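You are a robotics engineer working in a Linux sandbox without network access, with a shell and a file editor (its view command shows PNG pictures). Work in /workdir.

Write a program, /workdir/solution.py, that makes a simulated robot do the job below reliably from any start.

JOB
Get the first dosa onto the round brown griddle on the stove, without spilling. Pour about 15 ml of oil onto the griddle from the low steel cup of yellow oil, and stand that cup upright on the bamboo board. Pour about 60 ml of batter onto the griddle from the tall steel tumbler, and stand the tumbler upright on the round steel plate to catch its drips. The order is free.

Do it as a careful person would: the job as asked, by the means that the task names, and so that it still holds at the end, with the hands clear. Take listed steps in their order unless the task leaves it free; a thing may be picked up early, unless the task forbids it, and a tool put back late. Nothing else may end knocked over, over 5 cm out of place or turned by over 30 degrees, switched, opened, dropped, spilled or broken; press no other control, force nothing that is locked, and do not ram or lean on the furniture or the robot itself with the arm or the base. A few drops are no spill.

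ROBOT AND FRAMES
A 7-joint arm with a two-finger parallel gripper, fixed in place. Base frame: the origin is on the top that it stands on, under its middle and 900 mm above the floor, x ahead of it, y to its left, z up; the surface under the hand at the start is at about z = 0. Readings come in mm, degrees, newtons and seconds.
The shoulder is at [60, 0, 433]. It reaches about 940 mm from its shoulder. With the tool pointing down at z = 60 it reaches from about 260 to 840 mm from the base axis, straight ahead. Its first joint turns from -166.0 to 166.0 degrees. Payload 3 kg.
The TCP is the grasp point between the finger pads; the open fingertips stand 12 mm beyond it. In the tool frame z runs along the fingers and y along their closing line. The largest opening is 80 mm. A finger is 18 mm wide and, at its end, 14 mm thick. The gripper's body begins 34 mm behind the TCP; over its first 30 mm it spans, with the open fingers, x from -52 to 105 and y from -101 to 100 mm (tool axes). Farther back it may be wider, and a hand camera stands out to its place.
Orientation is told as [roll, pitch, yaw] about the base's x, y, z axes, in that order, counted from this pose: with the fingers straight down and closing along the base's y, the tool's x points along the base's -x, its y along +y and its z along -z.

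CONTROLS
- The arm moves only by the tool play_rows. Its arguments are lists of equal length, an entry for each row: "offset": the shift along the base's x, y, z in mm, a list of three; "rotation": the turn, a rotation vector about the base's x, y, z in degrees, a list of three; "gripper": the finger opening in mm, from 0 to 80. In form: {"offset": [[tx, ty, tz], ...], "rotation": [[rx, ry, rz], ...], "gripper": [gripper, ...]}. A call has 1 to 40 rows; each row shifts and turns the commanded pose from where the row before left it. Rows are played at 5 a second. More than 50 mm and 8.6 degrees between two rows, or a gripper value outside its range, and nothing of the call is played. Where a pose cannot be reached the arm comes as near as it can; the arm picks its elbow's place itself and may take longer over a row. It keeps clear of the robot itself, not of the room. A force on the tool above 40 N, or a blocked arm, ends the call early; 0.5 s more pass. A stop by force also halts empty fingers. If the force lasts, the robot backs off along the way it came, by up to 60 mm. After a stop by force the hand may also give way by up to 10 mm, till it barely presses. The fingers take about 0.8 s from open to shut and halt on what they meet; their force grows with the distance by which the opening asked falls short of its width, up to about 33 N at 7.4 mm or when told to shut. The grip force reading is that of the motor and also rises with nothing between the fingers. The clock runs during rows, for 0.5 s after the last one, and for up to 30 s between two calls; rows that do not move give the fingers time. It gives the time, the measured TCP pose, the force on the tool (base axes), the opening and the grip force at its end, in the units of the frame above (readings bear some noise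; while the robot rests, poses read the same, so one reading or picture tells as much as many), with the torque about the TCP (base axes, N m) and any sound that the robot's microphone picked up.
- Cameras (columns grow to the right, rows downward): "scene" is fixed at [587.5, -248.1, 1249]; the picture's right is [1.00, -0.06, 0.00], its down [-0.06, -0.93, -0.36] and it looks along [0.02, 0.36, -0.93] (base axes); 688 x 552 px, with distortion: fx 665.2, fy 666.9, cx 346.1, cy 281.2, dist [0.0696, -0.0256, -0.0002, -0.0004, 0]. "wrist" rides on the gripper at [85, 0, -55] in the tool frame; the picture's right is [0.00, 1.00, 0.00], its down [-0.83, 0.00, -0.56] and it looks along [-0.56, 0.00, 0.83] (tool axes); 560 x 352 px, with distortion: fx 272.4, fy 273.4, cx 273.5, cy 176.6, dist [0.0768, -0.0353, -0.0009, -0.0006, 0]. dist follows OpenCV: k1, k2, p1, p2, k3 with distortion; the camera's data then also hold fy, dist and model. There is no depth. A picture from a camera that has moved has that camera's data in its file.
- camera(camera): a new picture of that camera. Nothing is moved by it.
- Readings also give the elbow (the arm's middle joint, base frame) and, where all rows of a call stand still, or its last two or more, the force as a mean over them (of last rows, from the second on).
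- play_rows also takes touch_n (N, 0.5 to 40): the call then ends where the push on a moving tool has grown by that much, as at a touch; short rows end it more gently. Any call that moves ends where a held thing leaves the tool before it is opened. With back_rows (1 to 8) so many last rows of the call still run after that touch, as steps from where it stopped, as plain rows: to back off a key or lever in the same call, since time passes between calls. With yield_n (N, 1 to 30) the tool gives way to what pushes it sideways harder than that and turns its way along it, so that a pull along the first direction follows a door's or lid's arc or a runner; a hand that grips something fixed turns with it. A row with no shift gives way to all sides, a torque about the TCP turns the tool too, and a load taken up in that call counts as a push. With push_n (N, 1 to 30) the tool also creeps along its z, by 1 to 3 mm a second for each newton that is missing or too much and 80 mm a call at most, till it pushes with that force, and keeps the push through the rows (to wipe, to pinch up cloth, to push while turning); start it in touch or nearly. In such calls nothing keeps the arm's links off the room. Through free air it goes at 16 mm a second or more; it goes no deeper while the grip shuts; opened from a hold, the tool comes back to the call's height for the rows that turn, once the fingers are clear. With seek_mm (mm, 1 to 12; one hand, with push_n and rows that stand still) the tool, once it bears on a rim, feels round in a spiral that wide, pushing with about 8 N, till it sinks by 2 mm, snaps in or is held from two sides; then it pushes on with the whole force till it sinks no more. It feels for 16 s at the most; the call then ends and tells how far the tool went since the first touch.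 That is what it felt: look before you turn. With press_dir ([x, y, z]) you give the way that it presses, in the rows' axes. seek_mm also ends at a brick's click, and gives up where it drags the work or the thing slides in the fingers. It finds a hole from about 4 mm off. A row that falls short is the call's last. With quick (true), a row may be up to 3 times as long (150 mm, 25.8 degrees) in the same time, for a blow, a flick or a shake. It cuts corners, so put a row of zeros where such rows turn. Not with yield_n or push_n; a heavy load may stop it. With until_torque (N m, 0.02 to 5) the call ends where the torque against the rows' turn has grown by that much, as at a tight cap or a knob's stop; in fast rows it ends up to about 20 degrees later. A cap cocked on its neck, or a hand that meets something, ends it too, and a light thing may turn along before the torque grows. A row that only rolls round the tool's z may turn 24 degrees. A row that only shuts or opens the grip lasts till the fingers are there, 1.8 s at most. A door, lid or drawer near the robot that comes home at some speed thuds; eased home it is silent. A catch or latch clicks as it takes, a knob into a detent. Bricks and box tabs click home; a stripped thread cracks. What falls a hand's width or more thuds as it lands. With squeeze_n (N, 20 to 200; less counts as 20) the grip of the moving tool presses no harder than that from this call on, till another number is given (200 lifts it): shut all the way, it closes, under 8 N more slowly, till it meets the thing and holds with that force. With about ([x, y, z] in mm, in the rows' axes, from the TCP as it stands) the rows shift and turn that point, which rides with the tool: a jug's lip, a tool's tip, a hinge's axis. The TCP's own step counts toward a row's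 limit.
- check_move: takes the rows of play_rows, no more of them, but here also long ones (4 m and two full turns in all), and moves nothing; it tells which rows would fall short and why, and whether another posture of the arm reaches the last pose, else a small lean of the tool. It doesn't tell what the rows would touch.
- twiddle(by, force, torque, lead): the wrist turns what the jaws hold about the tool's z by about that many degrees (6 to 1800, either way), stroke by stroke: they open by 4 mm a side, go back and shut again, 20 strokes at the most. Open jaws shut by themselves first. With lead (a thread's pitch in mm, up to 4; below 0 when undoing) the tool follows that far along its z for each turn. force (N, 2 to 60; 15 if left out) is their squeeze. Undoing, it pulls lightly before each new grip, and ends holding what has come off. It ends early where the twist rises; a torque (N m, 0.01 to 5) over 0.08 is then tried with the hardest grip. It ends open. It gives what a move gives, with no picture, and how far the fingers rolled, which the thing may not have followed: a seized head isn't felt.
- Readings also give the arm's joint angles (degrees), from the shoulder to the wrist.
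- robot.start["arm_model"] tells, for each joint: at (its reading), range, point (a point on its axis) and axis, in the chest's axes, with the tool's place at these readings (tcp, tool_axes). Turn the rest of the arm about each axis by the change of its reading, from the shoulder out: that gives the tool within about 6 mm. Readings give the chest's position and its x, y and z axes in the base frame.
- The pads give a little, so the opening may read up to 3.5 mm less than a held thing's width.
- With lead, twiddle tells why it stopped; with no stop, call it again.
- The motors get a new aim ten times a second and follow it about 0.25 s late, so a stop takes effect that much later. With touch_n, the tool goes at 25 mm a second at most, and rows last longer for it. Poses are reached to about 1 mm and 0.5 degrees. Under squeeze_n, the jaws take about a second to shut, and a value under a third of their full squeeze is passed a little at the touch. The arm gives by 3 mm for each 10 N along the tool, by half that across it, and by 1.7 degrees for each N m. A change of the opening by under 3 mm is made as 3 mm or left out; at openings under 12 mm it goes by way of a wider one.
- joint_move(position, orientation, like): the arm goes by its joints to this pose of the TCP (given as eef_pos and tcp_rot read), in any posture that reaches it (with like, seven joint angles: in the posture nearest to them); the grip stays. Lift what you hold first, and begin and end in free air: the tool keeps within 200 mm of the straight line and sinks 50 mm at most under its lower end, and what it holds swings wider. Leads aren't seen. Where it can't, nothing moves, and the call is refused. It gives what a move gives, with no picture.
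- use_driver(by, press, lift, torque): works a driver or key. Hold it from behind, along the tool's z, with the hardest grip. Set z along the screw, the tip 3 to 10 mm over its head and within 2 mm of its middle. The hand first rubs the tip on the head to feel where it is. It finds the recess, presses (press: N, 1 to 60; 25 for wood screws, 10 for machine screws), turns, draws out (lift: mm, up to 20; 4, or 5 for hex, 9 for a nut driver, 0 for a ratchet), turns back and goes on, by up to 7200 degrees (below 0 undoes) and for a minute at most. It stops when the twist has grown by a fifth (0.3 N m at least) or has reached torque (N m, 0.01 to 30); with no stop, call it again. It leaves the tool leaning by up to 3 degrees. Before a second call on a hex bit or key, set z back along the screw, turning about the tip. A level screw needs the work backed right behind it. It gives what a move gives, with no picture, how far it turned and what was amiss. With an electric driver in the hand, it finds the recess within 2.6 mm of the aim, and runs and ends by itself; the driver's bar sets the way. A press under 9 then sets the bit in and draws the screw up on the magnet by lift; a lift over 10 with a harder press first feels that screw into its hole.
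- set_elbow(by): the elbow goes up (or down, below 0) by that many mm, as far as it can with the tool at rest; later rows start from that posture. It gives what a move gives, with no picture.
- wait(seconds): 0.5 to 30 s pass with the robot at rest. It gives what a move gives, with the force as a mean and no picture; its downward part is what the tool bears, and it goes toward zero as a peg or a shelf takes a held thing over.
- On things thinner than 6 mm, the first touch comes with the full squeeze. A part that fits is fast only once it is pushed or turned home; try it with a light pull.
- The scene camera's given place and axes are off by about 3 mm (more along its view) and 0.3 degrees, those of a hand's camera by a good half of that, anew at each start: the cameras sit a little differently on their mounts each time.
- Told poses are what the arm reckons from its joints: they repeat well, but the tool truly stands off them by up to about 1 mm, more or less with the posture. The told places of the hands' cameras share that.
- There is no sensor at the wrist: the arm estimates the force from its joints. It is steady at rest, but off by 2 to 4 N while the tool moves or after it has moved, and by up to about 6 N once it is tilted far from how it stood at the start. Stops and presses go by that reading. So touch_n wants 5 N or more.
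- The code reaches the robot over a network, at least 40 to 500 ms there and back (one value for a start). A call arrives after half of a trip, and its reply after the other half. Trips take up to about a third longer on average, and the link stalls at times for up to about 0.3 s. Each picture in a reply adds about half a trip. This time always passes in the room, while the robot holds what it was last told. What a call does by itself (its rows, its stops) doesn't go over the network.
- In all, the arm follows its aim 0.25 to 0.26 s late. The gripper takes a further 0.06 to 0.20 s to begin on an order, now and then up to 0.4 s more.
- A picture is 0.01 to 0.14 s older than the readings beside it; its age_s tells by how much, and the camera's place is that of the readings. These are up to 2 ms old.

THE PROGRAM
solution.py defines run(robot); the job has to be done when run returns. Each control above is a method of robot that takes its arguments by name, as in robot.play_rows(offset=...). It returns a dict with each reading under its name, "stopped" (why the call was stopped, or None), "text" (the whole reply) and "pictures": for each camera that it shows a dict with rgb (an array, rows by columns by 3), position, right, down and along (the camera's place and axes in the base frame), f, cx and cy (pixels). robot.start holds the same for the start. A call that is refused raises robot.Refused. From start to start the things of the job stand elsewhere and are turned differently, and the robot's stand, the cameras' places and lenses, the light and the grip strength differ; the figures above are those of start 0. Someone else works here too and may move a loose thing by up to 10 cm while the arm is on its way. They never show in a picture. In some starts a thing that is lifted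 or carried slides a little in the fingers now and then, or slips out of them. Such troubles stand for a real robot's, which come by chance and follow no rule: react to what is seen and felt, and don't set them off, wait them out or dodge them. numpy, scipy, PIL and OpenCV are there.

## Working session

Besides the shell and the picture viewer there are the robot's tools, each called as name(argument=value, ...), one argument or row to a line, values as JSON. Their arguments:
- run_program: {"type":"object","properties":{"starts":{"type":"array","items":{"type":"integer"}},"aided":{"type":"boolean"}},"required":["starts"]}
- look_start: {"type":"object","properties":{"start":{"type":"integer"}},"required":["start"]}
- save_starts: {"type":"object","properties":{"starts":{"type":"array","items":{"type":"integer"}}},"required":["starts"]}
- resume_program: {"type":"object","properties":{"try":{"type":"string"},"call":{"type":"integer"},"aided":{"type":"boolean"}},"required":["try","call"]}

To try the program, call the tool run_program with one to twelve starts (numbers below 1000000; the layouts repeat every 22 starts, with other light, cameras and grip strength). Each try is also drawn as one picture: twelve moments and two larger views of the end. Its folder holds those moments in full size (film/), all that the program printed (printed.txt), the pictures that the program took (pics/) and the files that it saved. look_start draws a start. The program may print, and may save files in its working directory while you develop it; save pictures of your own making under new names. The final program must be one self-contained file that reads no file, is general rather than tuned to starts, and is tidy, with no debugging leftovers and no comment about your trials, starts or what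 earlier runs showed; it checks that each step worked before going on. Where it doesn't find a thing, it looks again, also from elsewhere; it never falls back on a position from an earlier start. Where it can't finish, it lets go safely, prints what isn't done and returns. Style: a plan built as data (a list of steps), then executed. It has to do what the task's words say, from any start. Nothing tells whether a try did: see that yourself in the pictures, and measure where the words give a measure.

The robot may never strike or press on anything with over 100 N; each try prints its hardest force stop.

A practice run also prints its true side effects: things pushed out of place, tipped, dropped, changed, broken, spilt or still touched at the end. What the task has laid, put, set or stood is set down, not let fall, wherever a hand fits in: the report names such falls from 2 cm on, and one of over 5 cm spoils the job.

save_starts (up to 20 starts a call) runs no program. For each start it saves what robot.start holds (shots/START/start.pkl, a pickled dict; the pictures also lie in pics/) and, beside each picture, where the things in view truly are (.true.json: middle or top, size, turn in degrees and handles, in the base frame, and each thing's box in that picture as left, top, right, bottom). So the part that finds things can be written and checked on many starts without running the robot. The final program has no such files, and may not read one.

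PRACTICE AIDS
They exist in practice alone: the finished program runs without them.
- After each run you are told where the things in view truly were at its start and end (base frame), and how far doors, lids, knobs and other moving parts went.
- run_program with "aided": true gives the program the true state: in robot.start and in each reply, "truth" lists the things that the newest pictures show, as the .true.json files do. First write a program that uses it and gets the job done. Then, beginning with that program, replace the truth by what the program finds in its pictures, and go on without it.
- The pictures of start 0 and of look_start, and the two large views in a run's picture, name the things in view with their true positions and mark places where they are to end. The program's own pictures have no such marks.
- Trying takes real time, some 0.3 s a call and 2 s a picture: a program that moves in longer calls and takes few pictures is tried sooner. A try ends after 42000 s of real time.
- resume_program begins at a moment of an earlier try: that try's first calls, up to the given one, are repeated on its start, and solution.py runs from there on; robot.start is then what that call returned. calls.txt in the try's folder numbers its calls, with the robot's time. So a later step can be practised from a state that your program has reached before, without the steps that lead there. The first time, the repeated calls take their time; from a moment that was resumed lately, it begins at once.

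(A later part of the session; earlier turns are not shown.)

run_program(
  starts=[112,113,114,115,116,117,118,119,120,121,122,125],
  aided=false,
)

```text
start 112: the program ran to its end; ended at 243 s after 116 calls; force stops 0; side effects: none; picture: runs/032_start112/film.png
truly, at the start (base frame, mm): oil cup middle [817.0, 25.0, 22.0], turned -159.0 degrees; tawa griddle middle [874.0, 277.0, 154.0], turned -38.0 degrees; bamboo board top [290.0, 280.0, 18.0], turned 0.0 degrees; steel tumbler middle [743.0, -94.0, 49.0], turned 87.0 degrees; steel plate top [335.0, -39.0, 4.0], turned -102.0 degrees
truly, at the end (base frame, mm): oil cup middle [372.0, 303.0, 40.0], turned -123.0 degrees; tawa griddle middle [874.0, 277.0, 154.0], turned -38.0 degrees; bamboo board top [290.0, 280.0, 18.0], turned 0.0 degrees; steel tumbler middle [337.0, -40.0, 53.0], turned 15.0 degrees; bamboo board middle [290.0, 280.0, 9.0], turned 0.0 degrees; red check tea towel middle [359.0, 545.0, 3.0], its own corners [[461.0, 469.0, 1.0], [462.0, 475.0, 3.0], [454.0, 473.0, 4.0], [452.0, 471.0, 7.0]], 26% lying open; steel ladle middle [571.0, 268.0, 16.0], turned 88.0 degrees; salt tin lid middle [130.0, 535.0, 56.0], turned 0.0 degrees; teaspoon middle [205.0, 540.0, 7.0], turned 85.0 degrees; money plant middle [578.0, 539.0, 113.0], turned 0.0 degrees; salt tin middle [130.0, 535.0, 25.0], turned 0.0 degrees; glass saucer middle [585.0, 542.0, 8.0], turned 0.0 degrees
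truly, parts that move: left stove knob turns from 0 (shut) to 165 (open) degrees: 0 at the start, 0 to 0 on the way, 0 at the end; right stove knob turns from 0 (shut) to 165 (open) degrees: 0 at the start, 0 to 0 on the way, 0 at the end; top right drawer unit drawer slides from 0 (shut) to 475 (open) mm: 0 at the start, 0 to 0 on the way, 0 at the end; dial turns from 0 (shut) to 355 (open) degrees: 0 at the start, 0 to 0 on the way, 0 at the end
About 61 ml poured from the steel tumbler.
About 15 ml poured from the oil cup.
Done.

start 113: the program ran to its end; ended at 264 s after 116 calls; force stops 0; side effects: none; picture: runs/032_start113/film.png
truly, at the start (base frame, mm): oil cup middle [824.0, -108.0, 22.0], turned 32.0 degrees; tawa griddle middle [874.0, 277.0, 154.0], turned -38.0 degrees; bamboo board top [290.0, 280.0, 18.0], turned 0.0 degrees; steel tumbler middle [773.0, 15.0, 49.0], turned -39.0 degrees; steel plate top [380.0, -10.0, 4.0], turned 0.0 degrees; steel plate middle [380.0, -10.0, 11.0], turned 0.0 degrees
truly, at the end (base frame, mm): oil cup middle [377.0, 294.0, 40.0], turned 40.0 degrees; tawa griddle middle [874.0, 277.0, 154.0], turned -38.0 degrees; bamboo board top [290.0, 280.0, 18.0], turned 0.0 degrees; steel tumbler middle [379.0, -7.0, 53.0], turned -116.0 degrees; bamboo board middle [290.0, 280.0, 9.0], turned 0.0 degrees; steel ladle middle [571.0, 268.0, 16.0], turned 88.0 degrees; red check tea towel middle [359.0, 545.0, 3.0], its own corners [[461.0, 469.0, 1.0], [462.0, 475.0, 3.0], [454.0, 473.0, 4.0], [452.0, 471.0, 7.0]], 26% lying open; salt tin lid middle [130.0, 535.0, 56.0], turned 0.0 degrees; money plant middle [578.0, 539.0, 113.0], turned 0.0 degrees; teaspoon middle [205.0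, 540.0, 7.0], turned 85.0 degrees; salt tin middle [130.0, 535.0, 25.0], turned 0.0 degrees; glass saucer middle [585.0, 542.0, 8.0], turned 0.0 degrees; steel plate middle [380.0, -10.0, 11.0], turned 0.0 degrees
truly, parts that move: left stove knob turns from 0 (shut) to 165 (open) degrees: 0 at the start, 0 to 0 on the way, 0 at the end; right stove knob turns from 0 (shut) to 165 (open) degrees: 0 at the start, 0 to 0 on the way, 0 at the end; top right drawer unit drawer slides from 0 (shut) to 475 (open) mm: 0 at the start, 0 to 0 on the way, 0 at the end; second right drawer unit drawer slides from 0 (shut) to 475 (open) mm: 0 at the start, 0 to 0 on the way, 0 at the end; dial turns from 0 (shut) to 355 (open) degrees: 0 at the start, 0 to 0 on the way, 0 at the end
About 62 ml poured from the steel tumbler.
About 15 ml poured from the oil cup.
Done.

start 114: the program ran to its end; ended at 290 s after 127 calls; force stops 0; side effects: none; picture: runs/032_start114/film.png
truly, at the start (base frame, mm): oil cup middle [800.0, 27.0, 22.0], turned 171.0 degrees; tawa griddle middle [874.0, 277.0, 154.0], turned -38.0 degrees; bamboo board top [290.0, 280.0, 18.0], turned 0.0 degrees; steel tumbler middle [577.0, 47.0, 49.0], turned 5.0 degrees; steel plate top [380.0, -10.0, 4.0], turned 0.0 degrees
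truly, at the end (base frame, mm): oil cup middle [369.0, 296.0, 40.0], turned -151.0 degrees; tawa griddle middle [874.0, 277.0, 154.0], turned -38.0 degrees; bamboo board top [290.0, 280.0, 18.0], turned 0.0 degrees; steel tumbler middle [380.0, -9.0, 53.0], turned -66.0 degrees; bamboo board middle [290.0, 280.0, 9.0], turned 0.0 degrees; steel ladle middle [571.0, 268.0, 16.0], turned 88.0 degrees; red check tea towel middle [359.0, 545.0, 3.0], its own corners [[461.0, 469.0, 1.0], [462.0, 475.0, 3.0], [454.0, 473.0, 4.0], [452.0, 471.0, 7.0]], 26% lying open; salt tin lid middle [130.0, 535.0, 56.0], turned 0.0 degrees; teaspoon middle [205.0, 540.0, 7.0], turned 85.0 degrees; money plant middle [578.0, 539.0, 113.0], turned 0.0 degrees; salt tin middle [130.0, 535.0, 25.0], turned 0.0 degrees; glass saucer middle [585.0, 542.0, 8.0], turned 0.0 degrees; steel plate middle [380.0, -10.0, 11.0], turned 0.0 degrees
truly, parts that move: left stove knob turns from 0 (shut) to 165 (open) degrees: 0 at the start, 0 to 0 on the way, 0 at the end; right stove knob turns from 0 (shut) to 165 (open) degrees: 0 at the start, 0 to 0 on the way, 0 at the end; dial turns from 0 (shut) to 355 (open) degrees: 0 at the start, 0 to 0 on the way, 0 at the end
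About 61 ml poured from the steel tumbler.
About 16 ml poured from the oil cup.
Done.

start 115: the program ran to its end; ended at 282 s after 115 calls; force stops 0; side effects: none; picture: runs/032_start115/film.png
truly, at the start (base frame, mm): oil cup middle [601.0, 54.0, 22.0], turned -5.0 degrees; tawa griddle middle [874.0, 277.0, 154.0], turned -38.0 degrees; steel tumbler middle [696.0, -112.0, 49.0], turned -172.0 degrees; steel plate top [380.0, -10.0, 4.0], turned 0.0 degrees; steel ladle middle [571.0, 268.0, 16.0], turned 88.0 degrees
truly, at the end (base frame, mm): oil cup middle [380.0, 293.0, 40.0], turned 31.0 degrees; tawa griddle middle [874.0, 277.0, 154.0], turned -38.0 degrees; bamboo board top [290.0, 280.0, 18.0], turned 0.0 degrees; steel tumbler middle [381.0, -11.0, 53.0], turned 126.0 degrees; steel plate top [380.0, -10.0, 4.0], turned 0.0 degrees; bamboo board middle [290.0, 280.0, 9.0], turned 0.0 degrees; steel ladle middle [571.0, 268.0, 16.0], turned 88.0 degrees; red check tea towel middle [359.0, 545.0, 3.0], its own corners [[461.0, 469.0, 1.0], [462.0, 475.0, 3.0], [454.0, 473.0, 4.0], [452.0, 471.0, 7.0]], 26% lying open; salt tin lid middle [130.0, 535.0, 56.0], turned 0.0 degrees; money plant middle [578.0, 539.0, 113.0], turned 0.0 degrees; teaspoon middle [205.0, 540.0, 7.0], turned 85.0 degrees; salt tin middle [130.0, 535.0, 25.0], turned 0.0 degrees; glass saucer middle [585.0, 542.0, 8.0], turned 0.0 degrees; steel plate middle [380.0, -10.0, 11.0], turned 0.0 degrees
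truly, parts that move: left stove knob turns from 0 (shut) to 165 (open) degrees: 0 at the start, 0 to 0 on the way, 0 at the end; top right drawer unit drawer slides from 0 (shut) to 475 (open) mm: 0 at the start, 0 to 0 on the way, 0 at the end; second right drawer unit drawer slides from 0 (shut) to 475 (open) mm: 0 at the start, 0 to 0 on the way, 0 at the end; right stove knob turns from 0 (shut) to 165 (open) degrees: 0 at the start, 0 to 0 on the way, 0 at the end; dial turns from 0 (shut) to 355 (open) degrees: 0 at the start, 0 to 0 on the way, 0 at the end
About 61 ml poured from the steel tumbler.
About 14 ml poured from the oil cup.
Done.

start 116: the program ran to its end; ended at 248 s after 115 calls; force stops 0; side effects: none; picture: runs/032_start116/film.png
truly, at the start (base frame, mm): oil cup middle [863.0, 33.0, 22.0], turned 0.0 degrees; tawa griddle middle [874.0, 277.0, 154.0], turned -38.0 degrees; bamboo board top [290.0, 280.0, 18.0], turned 0.0 degrees; steel tumbler middle [615.0, -12.0, 49.0], turned 144.0 degrees; steel plate top [380.0, -10.0, 4.0], turned 0.0 degrees; steel plate middle [380.0, -10.0, 11.0], turned 0.0 degrees; bamboo board middle [290.0, 280.0, 9.0], turned 0.0 degrees
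truly, at the end (base frame, mm): oil cup middle [350.0, 299.0, 40.0], turned 75.0 degrees; tawa griddle middle [874.0, 277.0, 154.0], turned -38.0 degrees; bamboo board top [290.0, 280.0, 18.0], turned 0.0 degrees; steel tumbler middle [381.0, -9.0, 53.0], turned 71.0 degrees; steel plate top [380.0, -10.0, 4.0], turned 0.0 degrees; bamboo board middle [290.0, 280.0, 9.0], turned 0.0 degrees; steel ladle middle [571.0, 268.0, 16.0], turned 88.0 degrees; red check tea towel middle [359.0, 545.0, 3.0], its own corners [[461.0, 469.0, 1.0], [462.0, 475.0, 3.0], [454.0, 473.0, 4.0], [452.0, 471.0, 7.0]], 26% lying open; steel plate middle [380.0, -10.0, 11.0], turned 0.0 degrees; money plant middle [578.0, 539.0, 113.0], turned 0.0 degrees; salt tin lid middle [130.0, 535.0, 56.0], turned 0.0 degrees; teaspoon middle [205.0, 540.0, 7.0], turned 85.0 degrees; glass saucer middle [585.0, 542.0, 8.0], turned 0.0 degrees; salt tin middle [130.0, 535.0, 25.0], turned 0.0 degrees
truly, parts that move: left stove knob turns from 0 (shut) to 165 (open) degrees: 0 at the start, 0 to 0 on the way, 0 at the end; dial turns from 0 (shut) to 355 (open) degrees: 0 at the start, 0 to 0 on the way, 0 at the end
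About 63 ml poured from the steel tumbler.
About 16 ml poured from the oil cup.
Done.

start 117: the program ran to its end; ended at 264 s after 115 calls; force stops 0; side effects: none; picture: runs/032_start117/film.png
truly, at the start (base frame, mm): oil cup middle [880.0, 12.0, 22.0], turned -143.0 degrees; tawa griddle middle [874.0, 277.0, 154.0], turned -38.0 degrees; bamboo board top [290.0, 280.0, 18.0], turned 0.0 degrees; steel tumbler middle [714.0, -3.0, 49.0], turned -117.0 degrees; steel plate top [380.0, -10.0, 4.0], turned 0.0 degrees
truly, at the end (base frame, mm): oil cup middle [385.0, 285.0, 40.0], turned 168.0 degrees; tawa griddle middle [874.0, 277.0, 154.0], turned -38.0 degrees; bamboo board top [290.0, 280.0, 18.0], turned 0.0 degrees; steel tumbler middle [379.0, -10.0, 53.0], turned 169.0 degrees; bamboo board middle [290.0, 280.0, 9.0], turned 0.0 degrees; steel ladle middle [571.0, 268.0, 16.0], turned 88.0 degrees; red check tea towel middle [359.0, 545.0, 3.0], its own corners [[461.0, 469.0, 1.0], [462.0, 475.0, 3.0], [454.0, 473.0, 4.0], [452.0, 471.0, 7.0]], 26% lying open; money plant middle [578.0, 539.0, 113.0], turned 0.0 degrees; salt tin lid middle [130.0, 535.0, 56.0], turned 0.0 degrees; teaspoon middle [205.0, 540.0, 7.0], turned 85.0 degrees; salt tin middle [130.0, 535.0, 25.0], turned 0.0 degrees; steel plate middle [380.0, -10.0, 11.0], turned 0.0 degrees; glass saucer middle [585.0, 542.0, 8.0], turned 0.0 degrees
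truly, parts that move: left stove knob turns from 0 (shut) to 165 (open) degrees: 0 at the start, 0 to 0 on the way, 0 at the end; right stove knob turns from 0 (shut) to 165 (open) degrees: 0 at the start, 0 to 0 on the way, 0 at the end; dial turns from 0 (shut) to 355 (open) degrees: 0 at the start, 0 to 0 on the way, 0 at the end
About 62 ml poured from the steel tumbler.
About 15 ml poured from the oil cup.
Done.

start 118: the program ran to its end; ended at 263 s after 116 calls; force stops 0; side effects: none; picture: runs/032_start118/film.png
truly, at the start (base frame, mm): oil cup middle [890.0, -13.0, 22.0], turned -59.0 degrees; tawa griddle middle [874.0, 277.0, 154.0], turned -38.0 degrees; bamboo board top [290.0, 280.0, 18.0], turned 0.0 degrees; steel tumbler middle [744.0, 56.0, 49.0], turned -115.0 degrees; steel plate top [380.0, -10.0, 4.0], turned 0.0 degrees; steel plate middle [380.0, -10.0, 11.0], turned 0.0 degrees
truly, at the end (base frame, mm): oil cup middle [382.0, 289.0, 40.0], turned -86.0 degrees; tawa griddle middle [874.0, 277.0, 154.0], turned -38.0 degrees; bamboo board top [290.0, 280.0, 18.0], turned 0.0 degrees; steel tumbler middle [380.0, -9.0, 53.0], turned -53.0 degrees; bamboo board middle [290.0, 280.0, 9.0], turned 0.0 degrees; steel ladle middle [571.0, 268.0, 16.0], turned 88.0 degrees; red check tea towel middle [359.0, 545.0, 3.0], its own corners [[461.0, 469.0, 1.0], [462.0, 475.0, 3.0], [454.0, 473.0, 4.0], [452.0, 471.0, 7.0]], 26% lying open; salt tin lid middle [130.0, 535.0, 56.0], turned 0.0 degrees; money plant middle [578.0, 539.0, 113.0], turned 0.0 degrees; teaspoon middle [205.0, 540.0, 7.0], turned 85.0 degrees; salt tin middle [130.0, 535.0, 25.0], turned 0.0 degrees; steel plate middle [380.0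, -10.0, 11.0], turned 0.0 degrees; glass saucer middle [585.0, 542.0, 8.0], turned 0.0 degrees
truly, parts that move: left stove knob turns from 0 (shut) to 165 (open) degrees: 0 at the start, 0 to 0 on the way, 0 at the end; right stove knob turns from 0 (shut) to 165 (open) degrees: 0 at the start, 0 to 0 on the way, 0 at the end; dial turns from 0 (shut) to 355 (open) degrees: 0 at the start, 0 to 0 on the way, 0 at the end
About 62 ml poured from the steel tumbler.
About 16 ml poured from the oil cup.
Done.

start 119: the program ran to its end; ended at 238 s after 115 calls; force stops 0; side effects: none; picture: runs/032_start119/film.png
truly, at the start (base frame, mm): oil cup middle [776.0, -26.0, 22.0], turned 170.0 degrees; tawa griddle middle [874.0, 277.0, 154.0], turned -38.0 degrees; bamboo board top [290.0, 280.0, 18.0], turned 0.0 degrees; steel tumbler middle [642.0, -19.0, 49.0], turned 147.0 degrees; steel plate top [380.0, -10.0, 4.0], turned 0.0 degrees
truly, at the end (base frame, mm): oil cup middle [372.0, 300.0, 40.0], turned -143.0 degrees; tawa griddle middle [874.0, 277.0, 154.0], turned -38.0 degrees; bamboo board top [290.0, 280.0, 18.0], turned 0.0 degrees; steel tumbler middle [379.0, -9.0, 53.0], turned 74.0 degrees; bamboo board middle [290.0, 280.0, 9.0], turned 0.0 degrees; steel ladle middle [571.0, 268.0, 16.0], turned 88.0 degrees; red check tea towel middle [359.0, 545.0, 3.0], its own corners [[461.0, 469.0, 1.0], [462.0, 475.0, 3.0], [454.0, 473.0, 4.0], [452.0, 471.0, 7.0]], 26% lying open; salt tin lid middle [130.0, 535.0, 56.0], turned 0.0 degrees; teaspoon middle [205.0, 540.0, 7.0], turned 85.0 degrees; money plant middle [578.0, 539.0, 113.0], turned 0.0 degrees; salt tin middle [130.0, 535.0, 25.0], turned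 0.0 degrees; glass saucer middle [585.0, 542.0, 8.0], turned 0.0 degrees; steel plate middle [380.0, -10.0, 11.0], turned 0.0 degrees
truly, parts that move: left stove knob turns from 0 (shut) to 165 (open) degrees: 0 at the start, 0 to 0 on the way, 0 at the end; top right drawer unit drawer slides from 0 (shut) to 475 (open) mm: 0 at the start, 0 to 0 on the way, 0 at the end; second right drawer unit drawer slides from 0 (shut) to 475 (open) mm: 0 at the start, 0 to 0 on the way, 0 at the end; right stove knob turns from 0 (shut) to 165 (open) degrees: 0 at the start, 0 to 0 on the way, 0 at the end; dial turns from 0 (shut) to 355 (open) degrees: 0 at the start, 0 to 0 on the way, 0 at the end
About 62 ml poured from the steel tumbler.
About 15 ml poured from the oil cup.
Done.

start 120: the program ran to its end; ended at 337 s after 151 calls; force stops 0; side effects: none; picture: runs/032_start120/film.png
truly, at the start (base frame, mm): oil cup middle [802.0, 67.0, 22.0], turned 148.0 degrees; tawa griddle middle [874.0, 277.0, 154.0], turned -38.0 degrees; bamboo board top [290.0, 280.0, 18.0], turned 0.0 degrees; steel tumbler middle [583.0, 18.0, 49.0], turned -106.0 degrees; steel plate top [386.0, -47.0, 4.0], turned 90.0 degrees; honey jar middle [0.0, 557.0, 618.0], turned 0.0 degrees; lid middle [0.0, 557.0, 663.0], turned 0.0 degrees
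truly, at the end (base frame, mm): oil cup middle [375.0, 297.0, 40.0], turned -155.0 degrees; tawa griddle middle [874.0, 277.0, 154.0], turned -38.0 degrees; bamboo board top [290.0, 280.0, 18.0], turned 0.0 degrees; steel tumbler middle [386.0, -46.0, 53.0], turned 175.0 degrees; bamboo board middle [290.0, 280.0, 9.0], turned 0.0 degrees; steel ladle middle [571.0, 268.0, 16.0], turned 88.0 degrees; red check tea towel middle [359.0, 545.0, 3.0], its own corners [[461.0, 469.0, 1.0], [462.0, 475.0, 3.0], [454.0, 473.0, 4.0], [452.0, 471.0, 7.0]], 26% lying open; salt tin lid middle [130.0, 535.0, 56.0], turned 0.0 degrees; money plant middle [578.0, 539.0, 113.0], turned 0.0 degrees; teaspoon middle [205.0, 540.0, 7.0], turned 85.0 degrees; salt tin middle [130.0, 535.0, 25.0], turned 0.0 degrees; glass saucer middle [585.0, 542.0, 8.0], turned 0.0 degrees
truly, parts that move: left stove knob turns from 0 (shut) to 165 (open) degrees: 0 at the start, 0 to 0 on the way, 0 at the end; right stove knob turns from 0 (shut) to 165 (open) degrees: 0 at the start, 0 to 0 on the way, 0 at the end; dial turns from 0 (shut) to 355 (open) degrees: 0 at the start, 0 to 0 on the way, 0 at the end
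About 61 ml poured from the steel tumbler.
Trouble: the oil cup slid in the fingers
About 14 ml poured from the oil cup.
Done.

start 121: the program ran to its end; ended at 255 s after 115 calls; force stops 0; side effects: none; picture: runs/032_start121/film.png
truly, at the start (base frame, mm): oil cup middle [820.0, 5.0, 22.0], turned -7.0 degrees; tawa griddle middle [874.0, 277.0, 154.0], turned -38.0 degrees; bamboo board top [290.0, 280.0, 18.0], turned 0.0 degrees; steel tumbler middle [642.0, -117.0, 49.0], turned -74.0 degrees; steel plate top [380.0, -10.0, 4.0], turned 0.0 degrees; steel plate middle [380.0, -10.0, 11.0], turned 0.0 degrees
truly, at the end (base frame, mm): oil cup middle [375.0, 288.0, 40.0], turned 12.0 degrees; tawa griddle middle [874.0, 277.0, 154.0], turned -38.0 degrees; bamboo board top [290.0, 280.0, 18.0], turned 0.0 degrees; steel tumbler middle [380.0, -9.0, 53.0], turned -132.0 degrees; steel plate top [380.0, -10.0, 4.0], turned 0.0 degrees; bamboo board middle [290.0, 280.0, 9.0], turned 0.0 degrees; steel ladle middle [571.0, 268.0, 16.0], turned 88.0 degrees; red check tea towel middle [359.0, 545.0, 3.0], its own corners [[461.0, 469.0, 1.0], [462.0, 475.0, 3.0], [454.0, 473.0, 4.0], [452.0, 471.0, 7.0]], 26% lying open; salt tin lid middle [130.0, 535.0, 56.0], turned 0.0 degrees; money plant middle [578.0, 539.0, 113.0], turned 0.0 degrees; teaspoon middle [205.0, 540.0, 7.0], turned 85.0 degrees; salt tin middle [130.0, 535.0, 25.0], turned 0.0 degrees; steel plate middle [380.0, -10.0, 11.0], turned 0.0 degrees; glass saucer middle [585.0, 542.0, 8.0], turned 0.0 degrees
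truly, parts that move: left stove knob turns from 0 (shut) to 165 (open) degrees: 0 at the start, 0 to 0 on the way, 0 at the end; top right drawer unit drawer slides from 0 (shut) to 475 (open) mm: 0 at the start, 0 to 0 on the way, 0 at the end; second right drawer unit drawer slides from 0 (shut) to 475 (open) mm: 0 at the start, 0 to 0 on the way, 0 at the end; right stove knob turns from 0 (shut) to 165 (open) degrees: 0 at the start, 0 to 0 on the way, 0 at the end; dial turns from 0 (shut) to 355 (open) degrees: 0 at the start, 0 to 0 on the way, 0 at the end
About 61 ml poured from the steel tumbler.
About 15 ml poured from the oil cup.
Done.

start 122: the program ran to its end; ended at 272 s after 117 calls; force stops 0; side effects: none; picture: runs/032_start122/film.png
truly, at the start (base frame, mm): oil cup middle [818.0, 75.0, 22.0], turned -29.0 degrees; tawa griddle middle [874.0, 277.0, 154.0], turned -38.0 degrees; steel tumbler middle [673.0, 98.0, 49.0], turned -92.0 degrees; steel plate top [380.0, -10.0, 4.0], turned 0.0 degrees; steel plate middle [380.0, -10.0, 11.0], turned 0.0 degrees; steel ladle middle [571.0, 268.0, 16.0], turned 88.0 degrees
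truly, at the end (base frame, mm): oil cup middle [343.0, 297.0, 40.0], turned 27.0 degrees; tawa griddle middle [874.0, 277.0, 154.0], turned -38.0 degrees; bamboo board top [290.0, 280.0, 18.0], turned 0.0 degrees; steel tumbler middle [379.0, -11.0, 53.0], turned -9.0 degrees; steel plate top [380.0, -10.0, 4.0], turned 0.0 degrees; bamboo board middle [290.0, 280.0, 9.0], turned 0.0 degrees; steel ladle middle [571.0, 268.0, 16.0], turned 88.0 degrees; red check tea towel middle [359.0, 545.0, 3.0], its own corners [[461.0, 469.0, 1.0], [462.0, 475.0, 3.0], [454.0, 473.0, 4.0], [452.0, 471.0, 7.0]], 26% lying open; steel plate middle [380.0, -10.0, 11.0], turned 0.0 degrees; money plant middle [578.0, 539.0, 113.0], turned 0.0 degrees; salt tin lid middle [130.0, 535.0, 56.0], turned 0.0 degrees; teaspoon middle [205.0, 540.0, 7.0], turned 85.0 degrees; salt tin middle [130.0, 535.0, 25.0], turned 0.0 degrees; glass saucer middle [585.0, 542.0, 8.0], turned 0.0 degrees
truly, parts that move: left stove knob turns from 0 (shut) to 165 (open) degrees: 0 at the start, 0 to 0 on the way, 0 at the end; right stove knob turns from 0 (shut) to 165 (open) degrees: 0 at the start, 0 to 0 on the way, 0 at the end; dial turns from 0 (shut) to 355 (open) degrees: 0 at the start, 0 to 0 on the way, 0 at the end
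About 62 ml poured from the steel tumbler.
About 15 ml poured from the oil cup.
Done.

start 125: the program ran to its end; ended at 251 s after 115 calls; force stops 0; side effects: none; picture: runs/032_start125/film.png
truly, at the start (base frame, mm): oil cup middle [798.0, 2.0, 22.0], turned -129.0 degrees; tawa griddle middle [874.0, 277.0, 154.0], turned -38.0 degrees; bamboo board top [290.0, 280.0, 18.0], turned 0.0 degrees; steel tumbler middle [640.0, 19.0, 49.0], turned -153.0 degrees; steel plate top [400.0, -34.0, 4.0], turned 8.0 degrees; steel plate middle [400.0, -34.0, 11.0], turned 8.0 degrees
truly, at the end (base frame, mm): oil cup middle [373.0, 302.0, 40.0], turned -92.0 degrees; tawa griddle middle [874.0, 277.0, 154.0], turned -38.0 degrees; bamboo board top [290.0, 280.0, 18.0], turned 0.0 degrees; steel tumbler middle [400.0, -32.0, 53.0], turned 150.0 degrees; bamboo board middle [290.0, 280.0, 9.0], turned 0.0 degrees; red check tea towel middle [359.0, 545.0, 3.0], its own corners [[461.0, 469.0, 1.0], [462.0, 475.0, 3.0], [454.0, 473.0, 4.0], [452.0, 471.0, 7.0]], 26% lying open; steel ladle middle [571.0, 268.0, 16.0], turned 88.0 degrees; salt tin lid middle [130.0, 535.0, 56.0], turned 0.0 degrees; teaspoon middle [205.0, 540.0, 7.0], turned 85.0 degrees; money plant middle [578.0, 539.0, 113.0], turned 0.0 degrees; salt tin middle [130.0, 535.0, 25.0], turned 0.0 degrees; glass saucer middle [585.0, 542.0, 8.0], turned 0.0 degrees
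truly, parts that move: left stove knob turns from 0 (shut) to 165 (open) degrees: 0 at the start, 0 to 0 on the way, 0 at the end; right stove knob turns from 0 (shut) to 165 (open) degrees: 0 at the start, 0 to 0 on the way, 0 at the end; dial turns from 0 (shut) to 355 (open) degrees: 0 at the start, 0 to 0 on the way, 0 at the end
About 62 ml poured from the steel tumbler.
About 16 ml poured from the oil cup.
Done.
```

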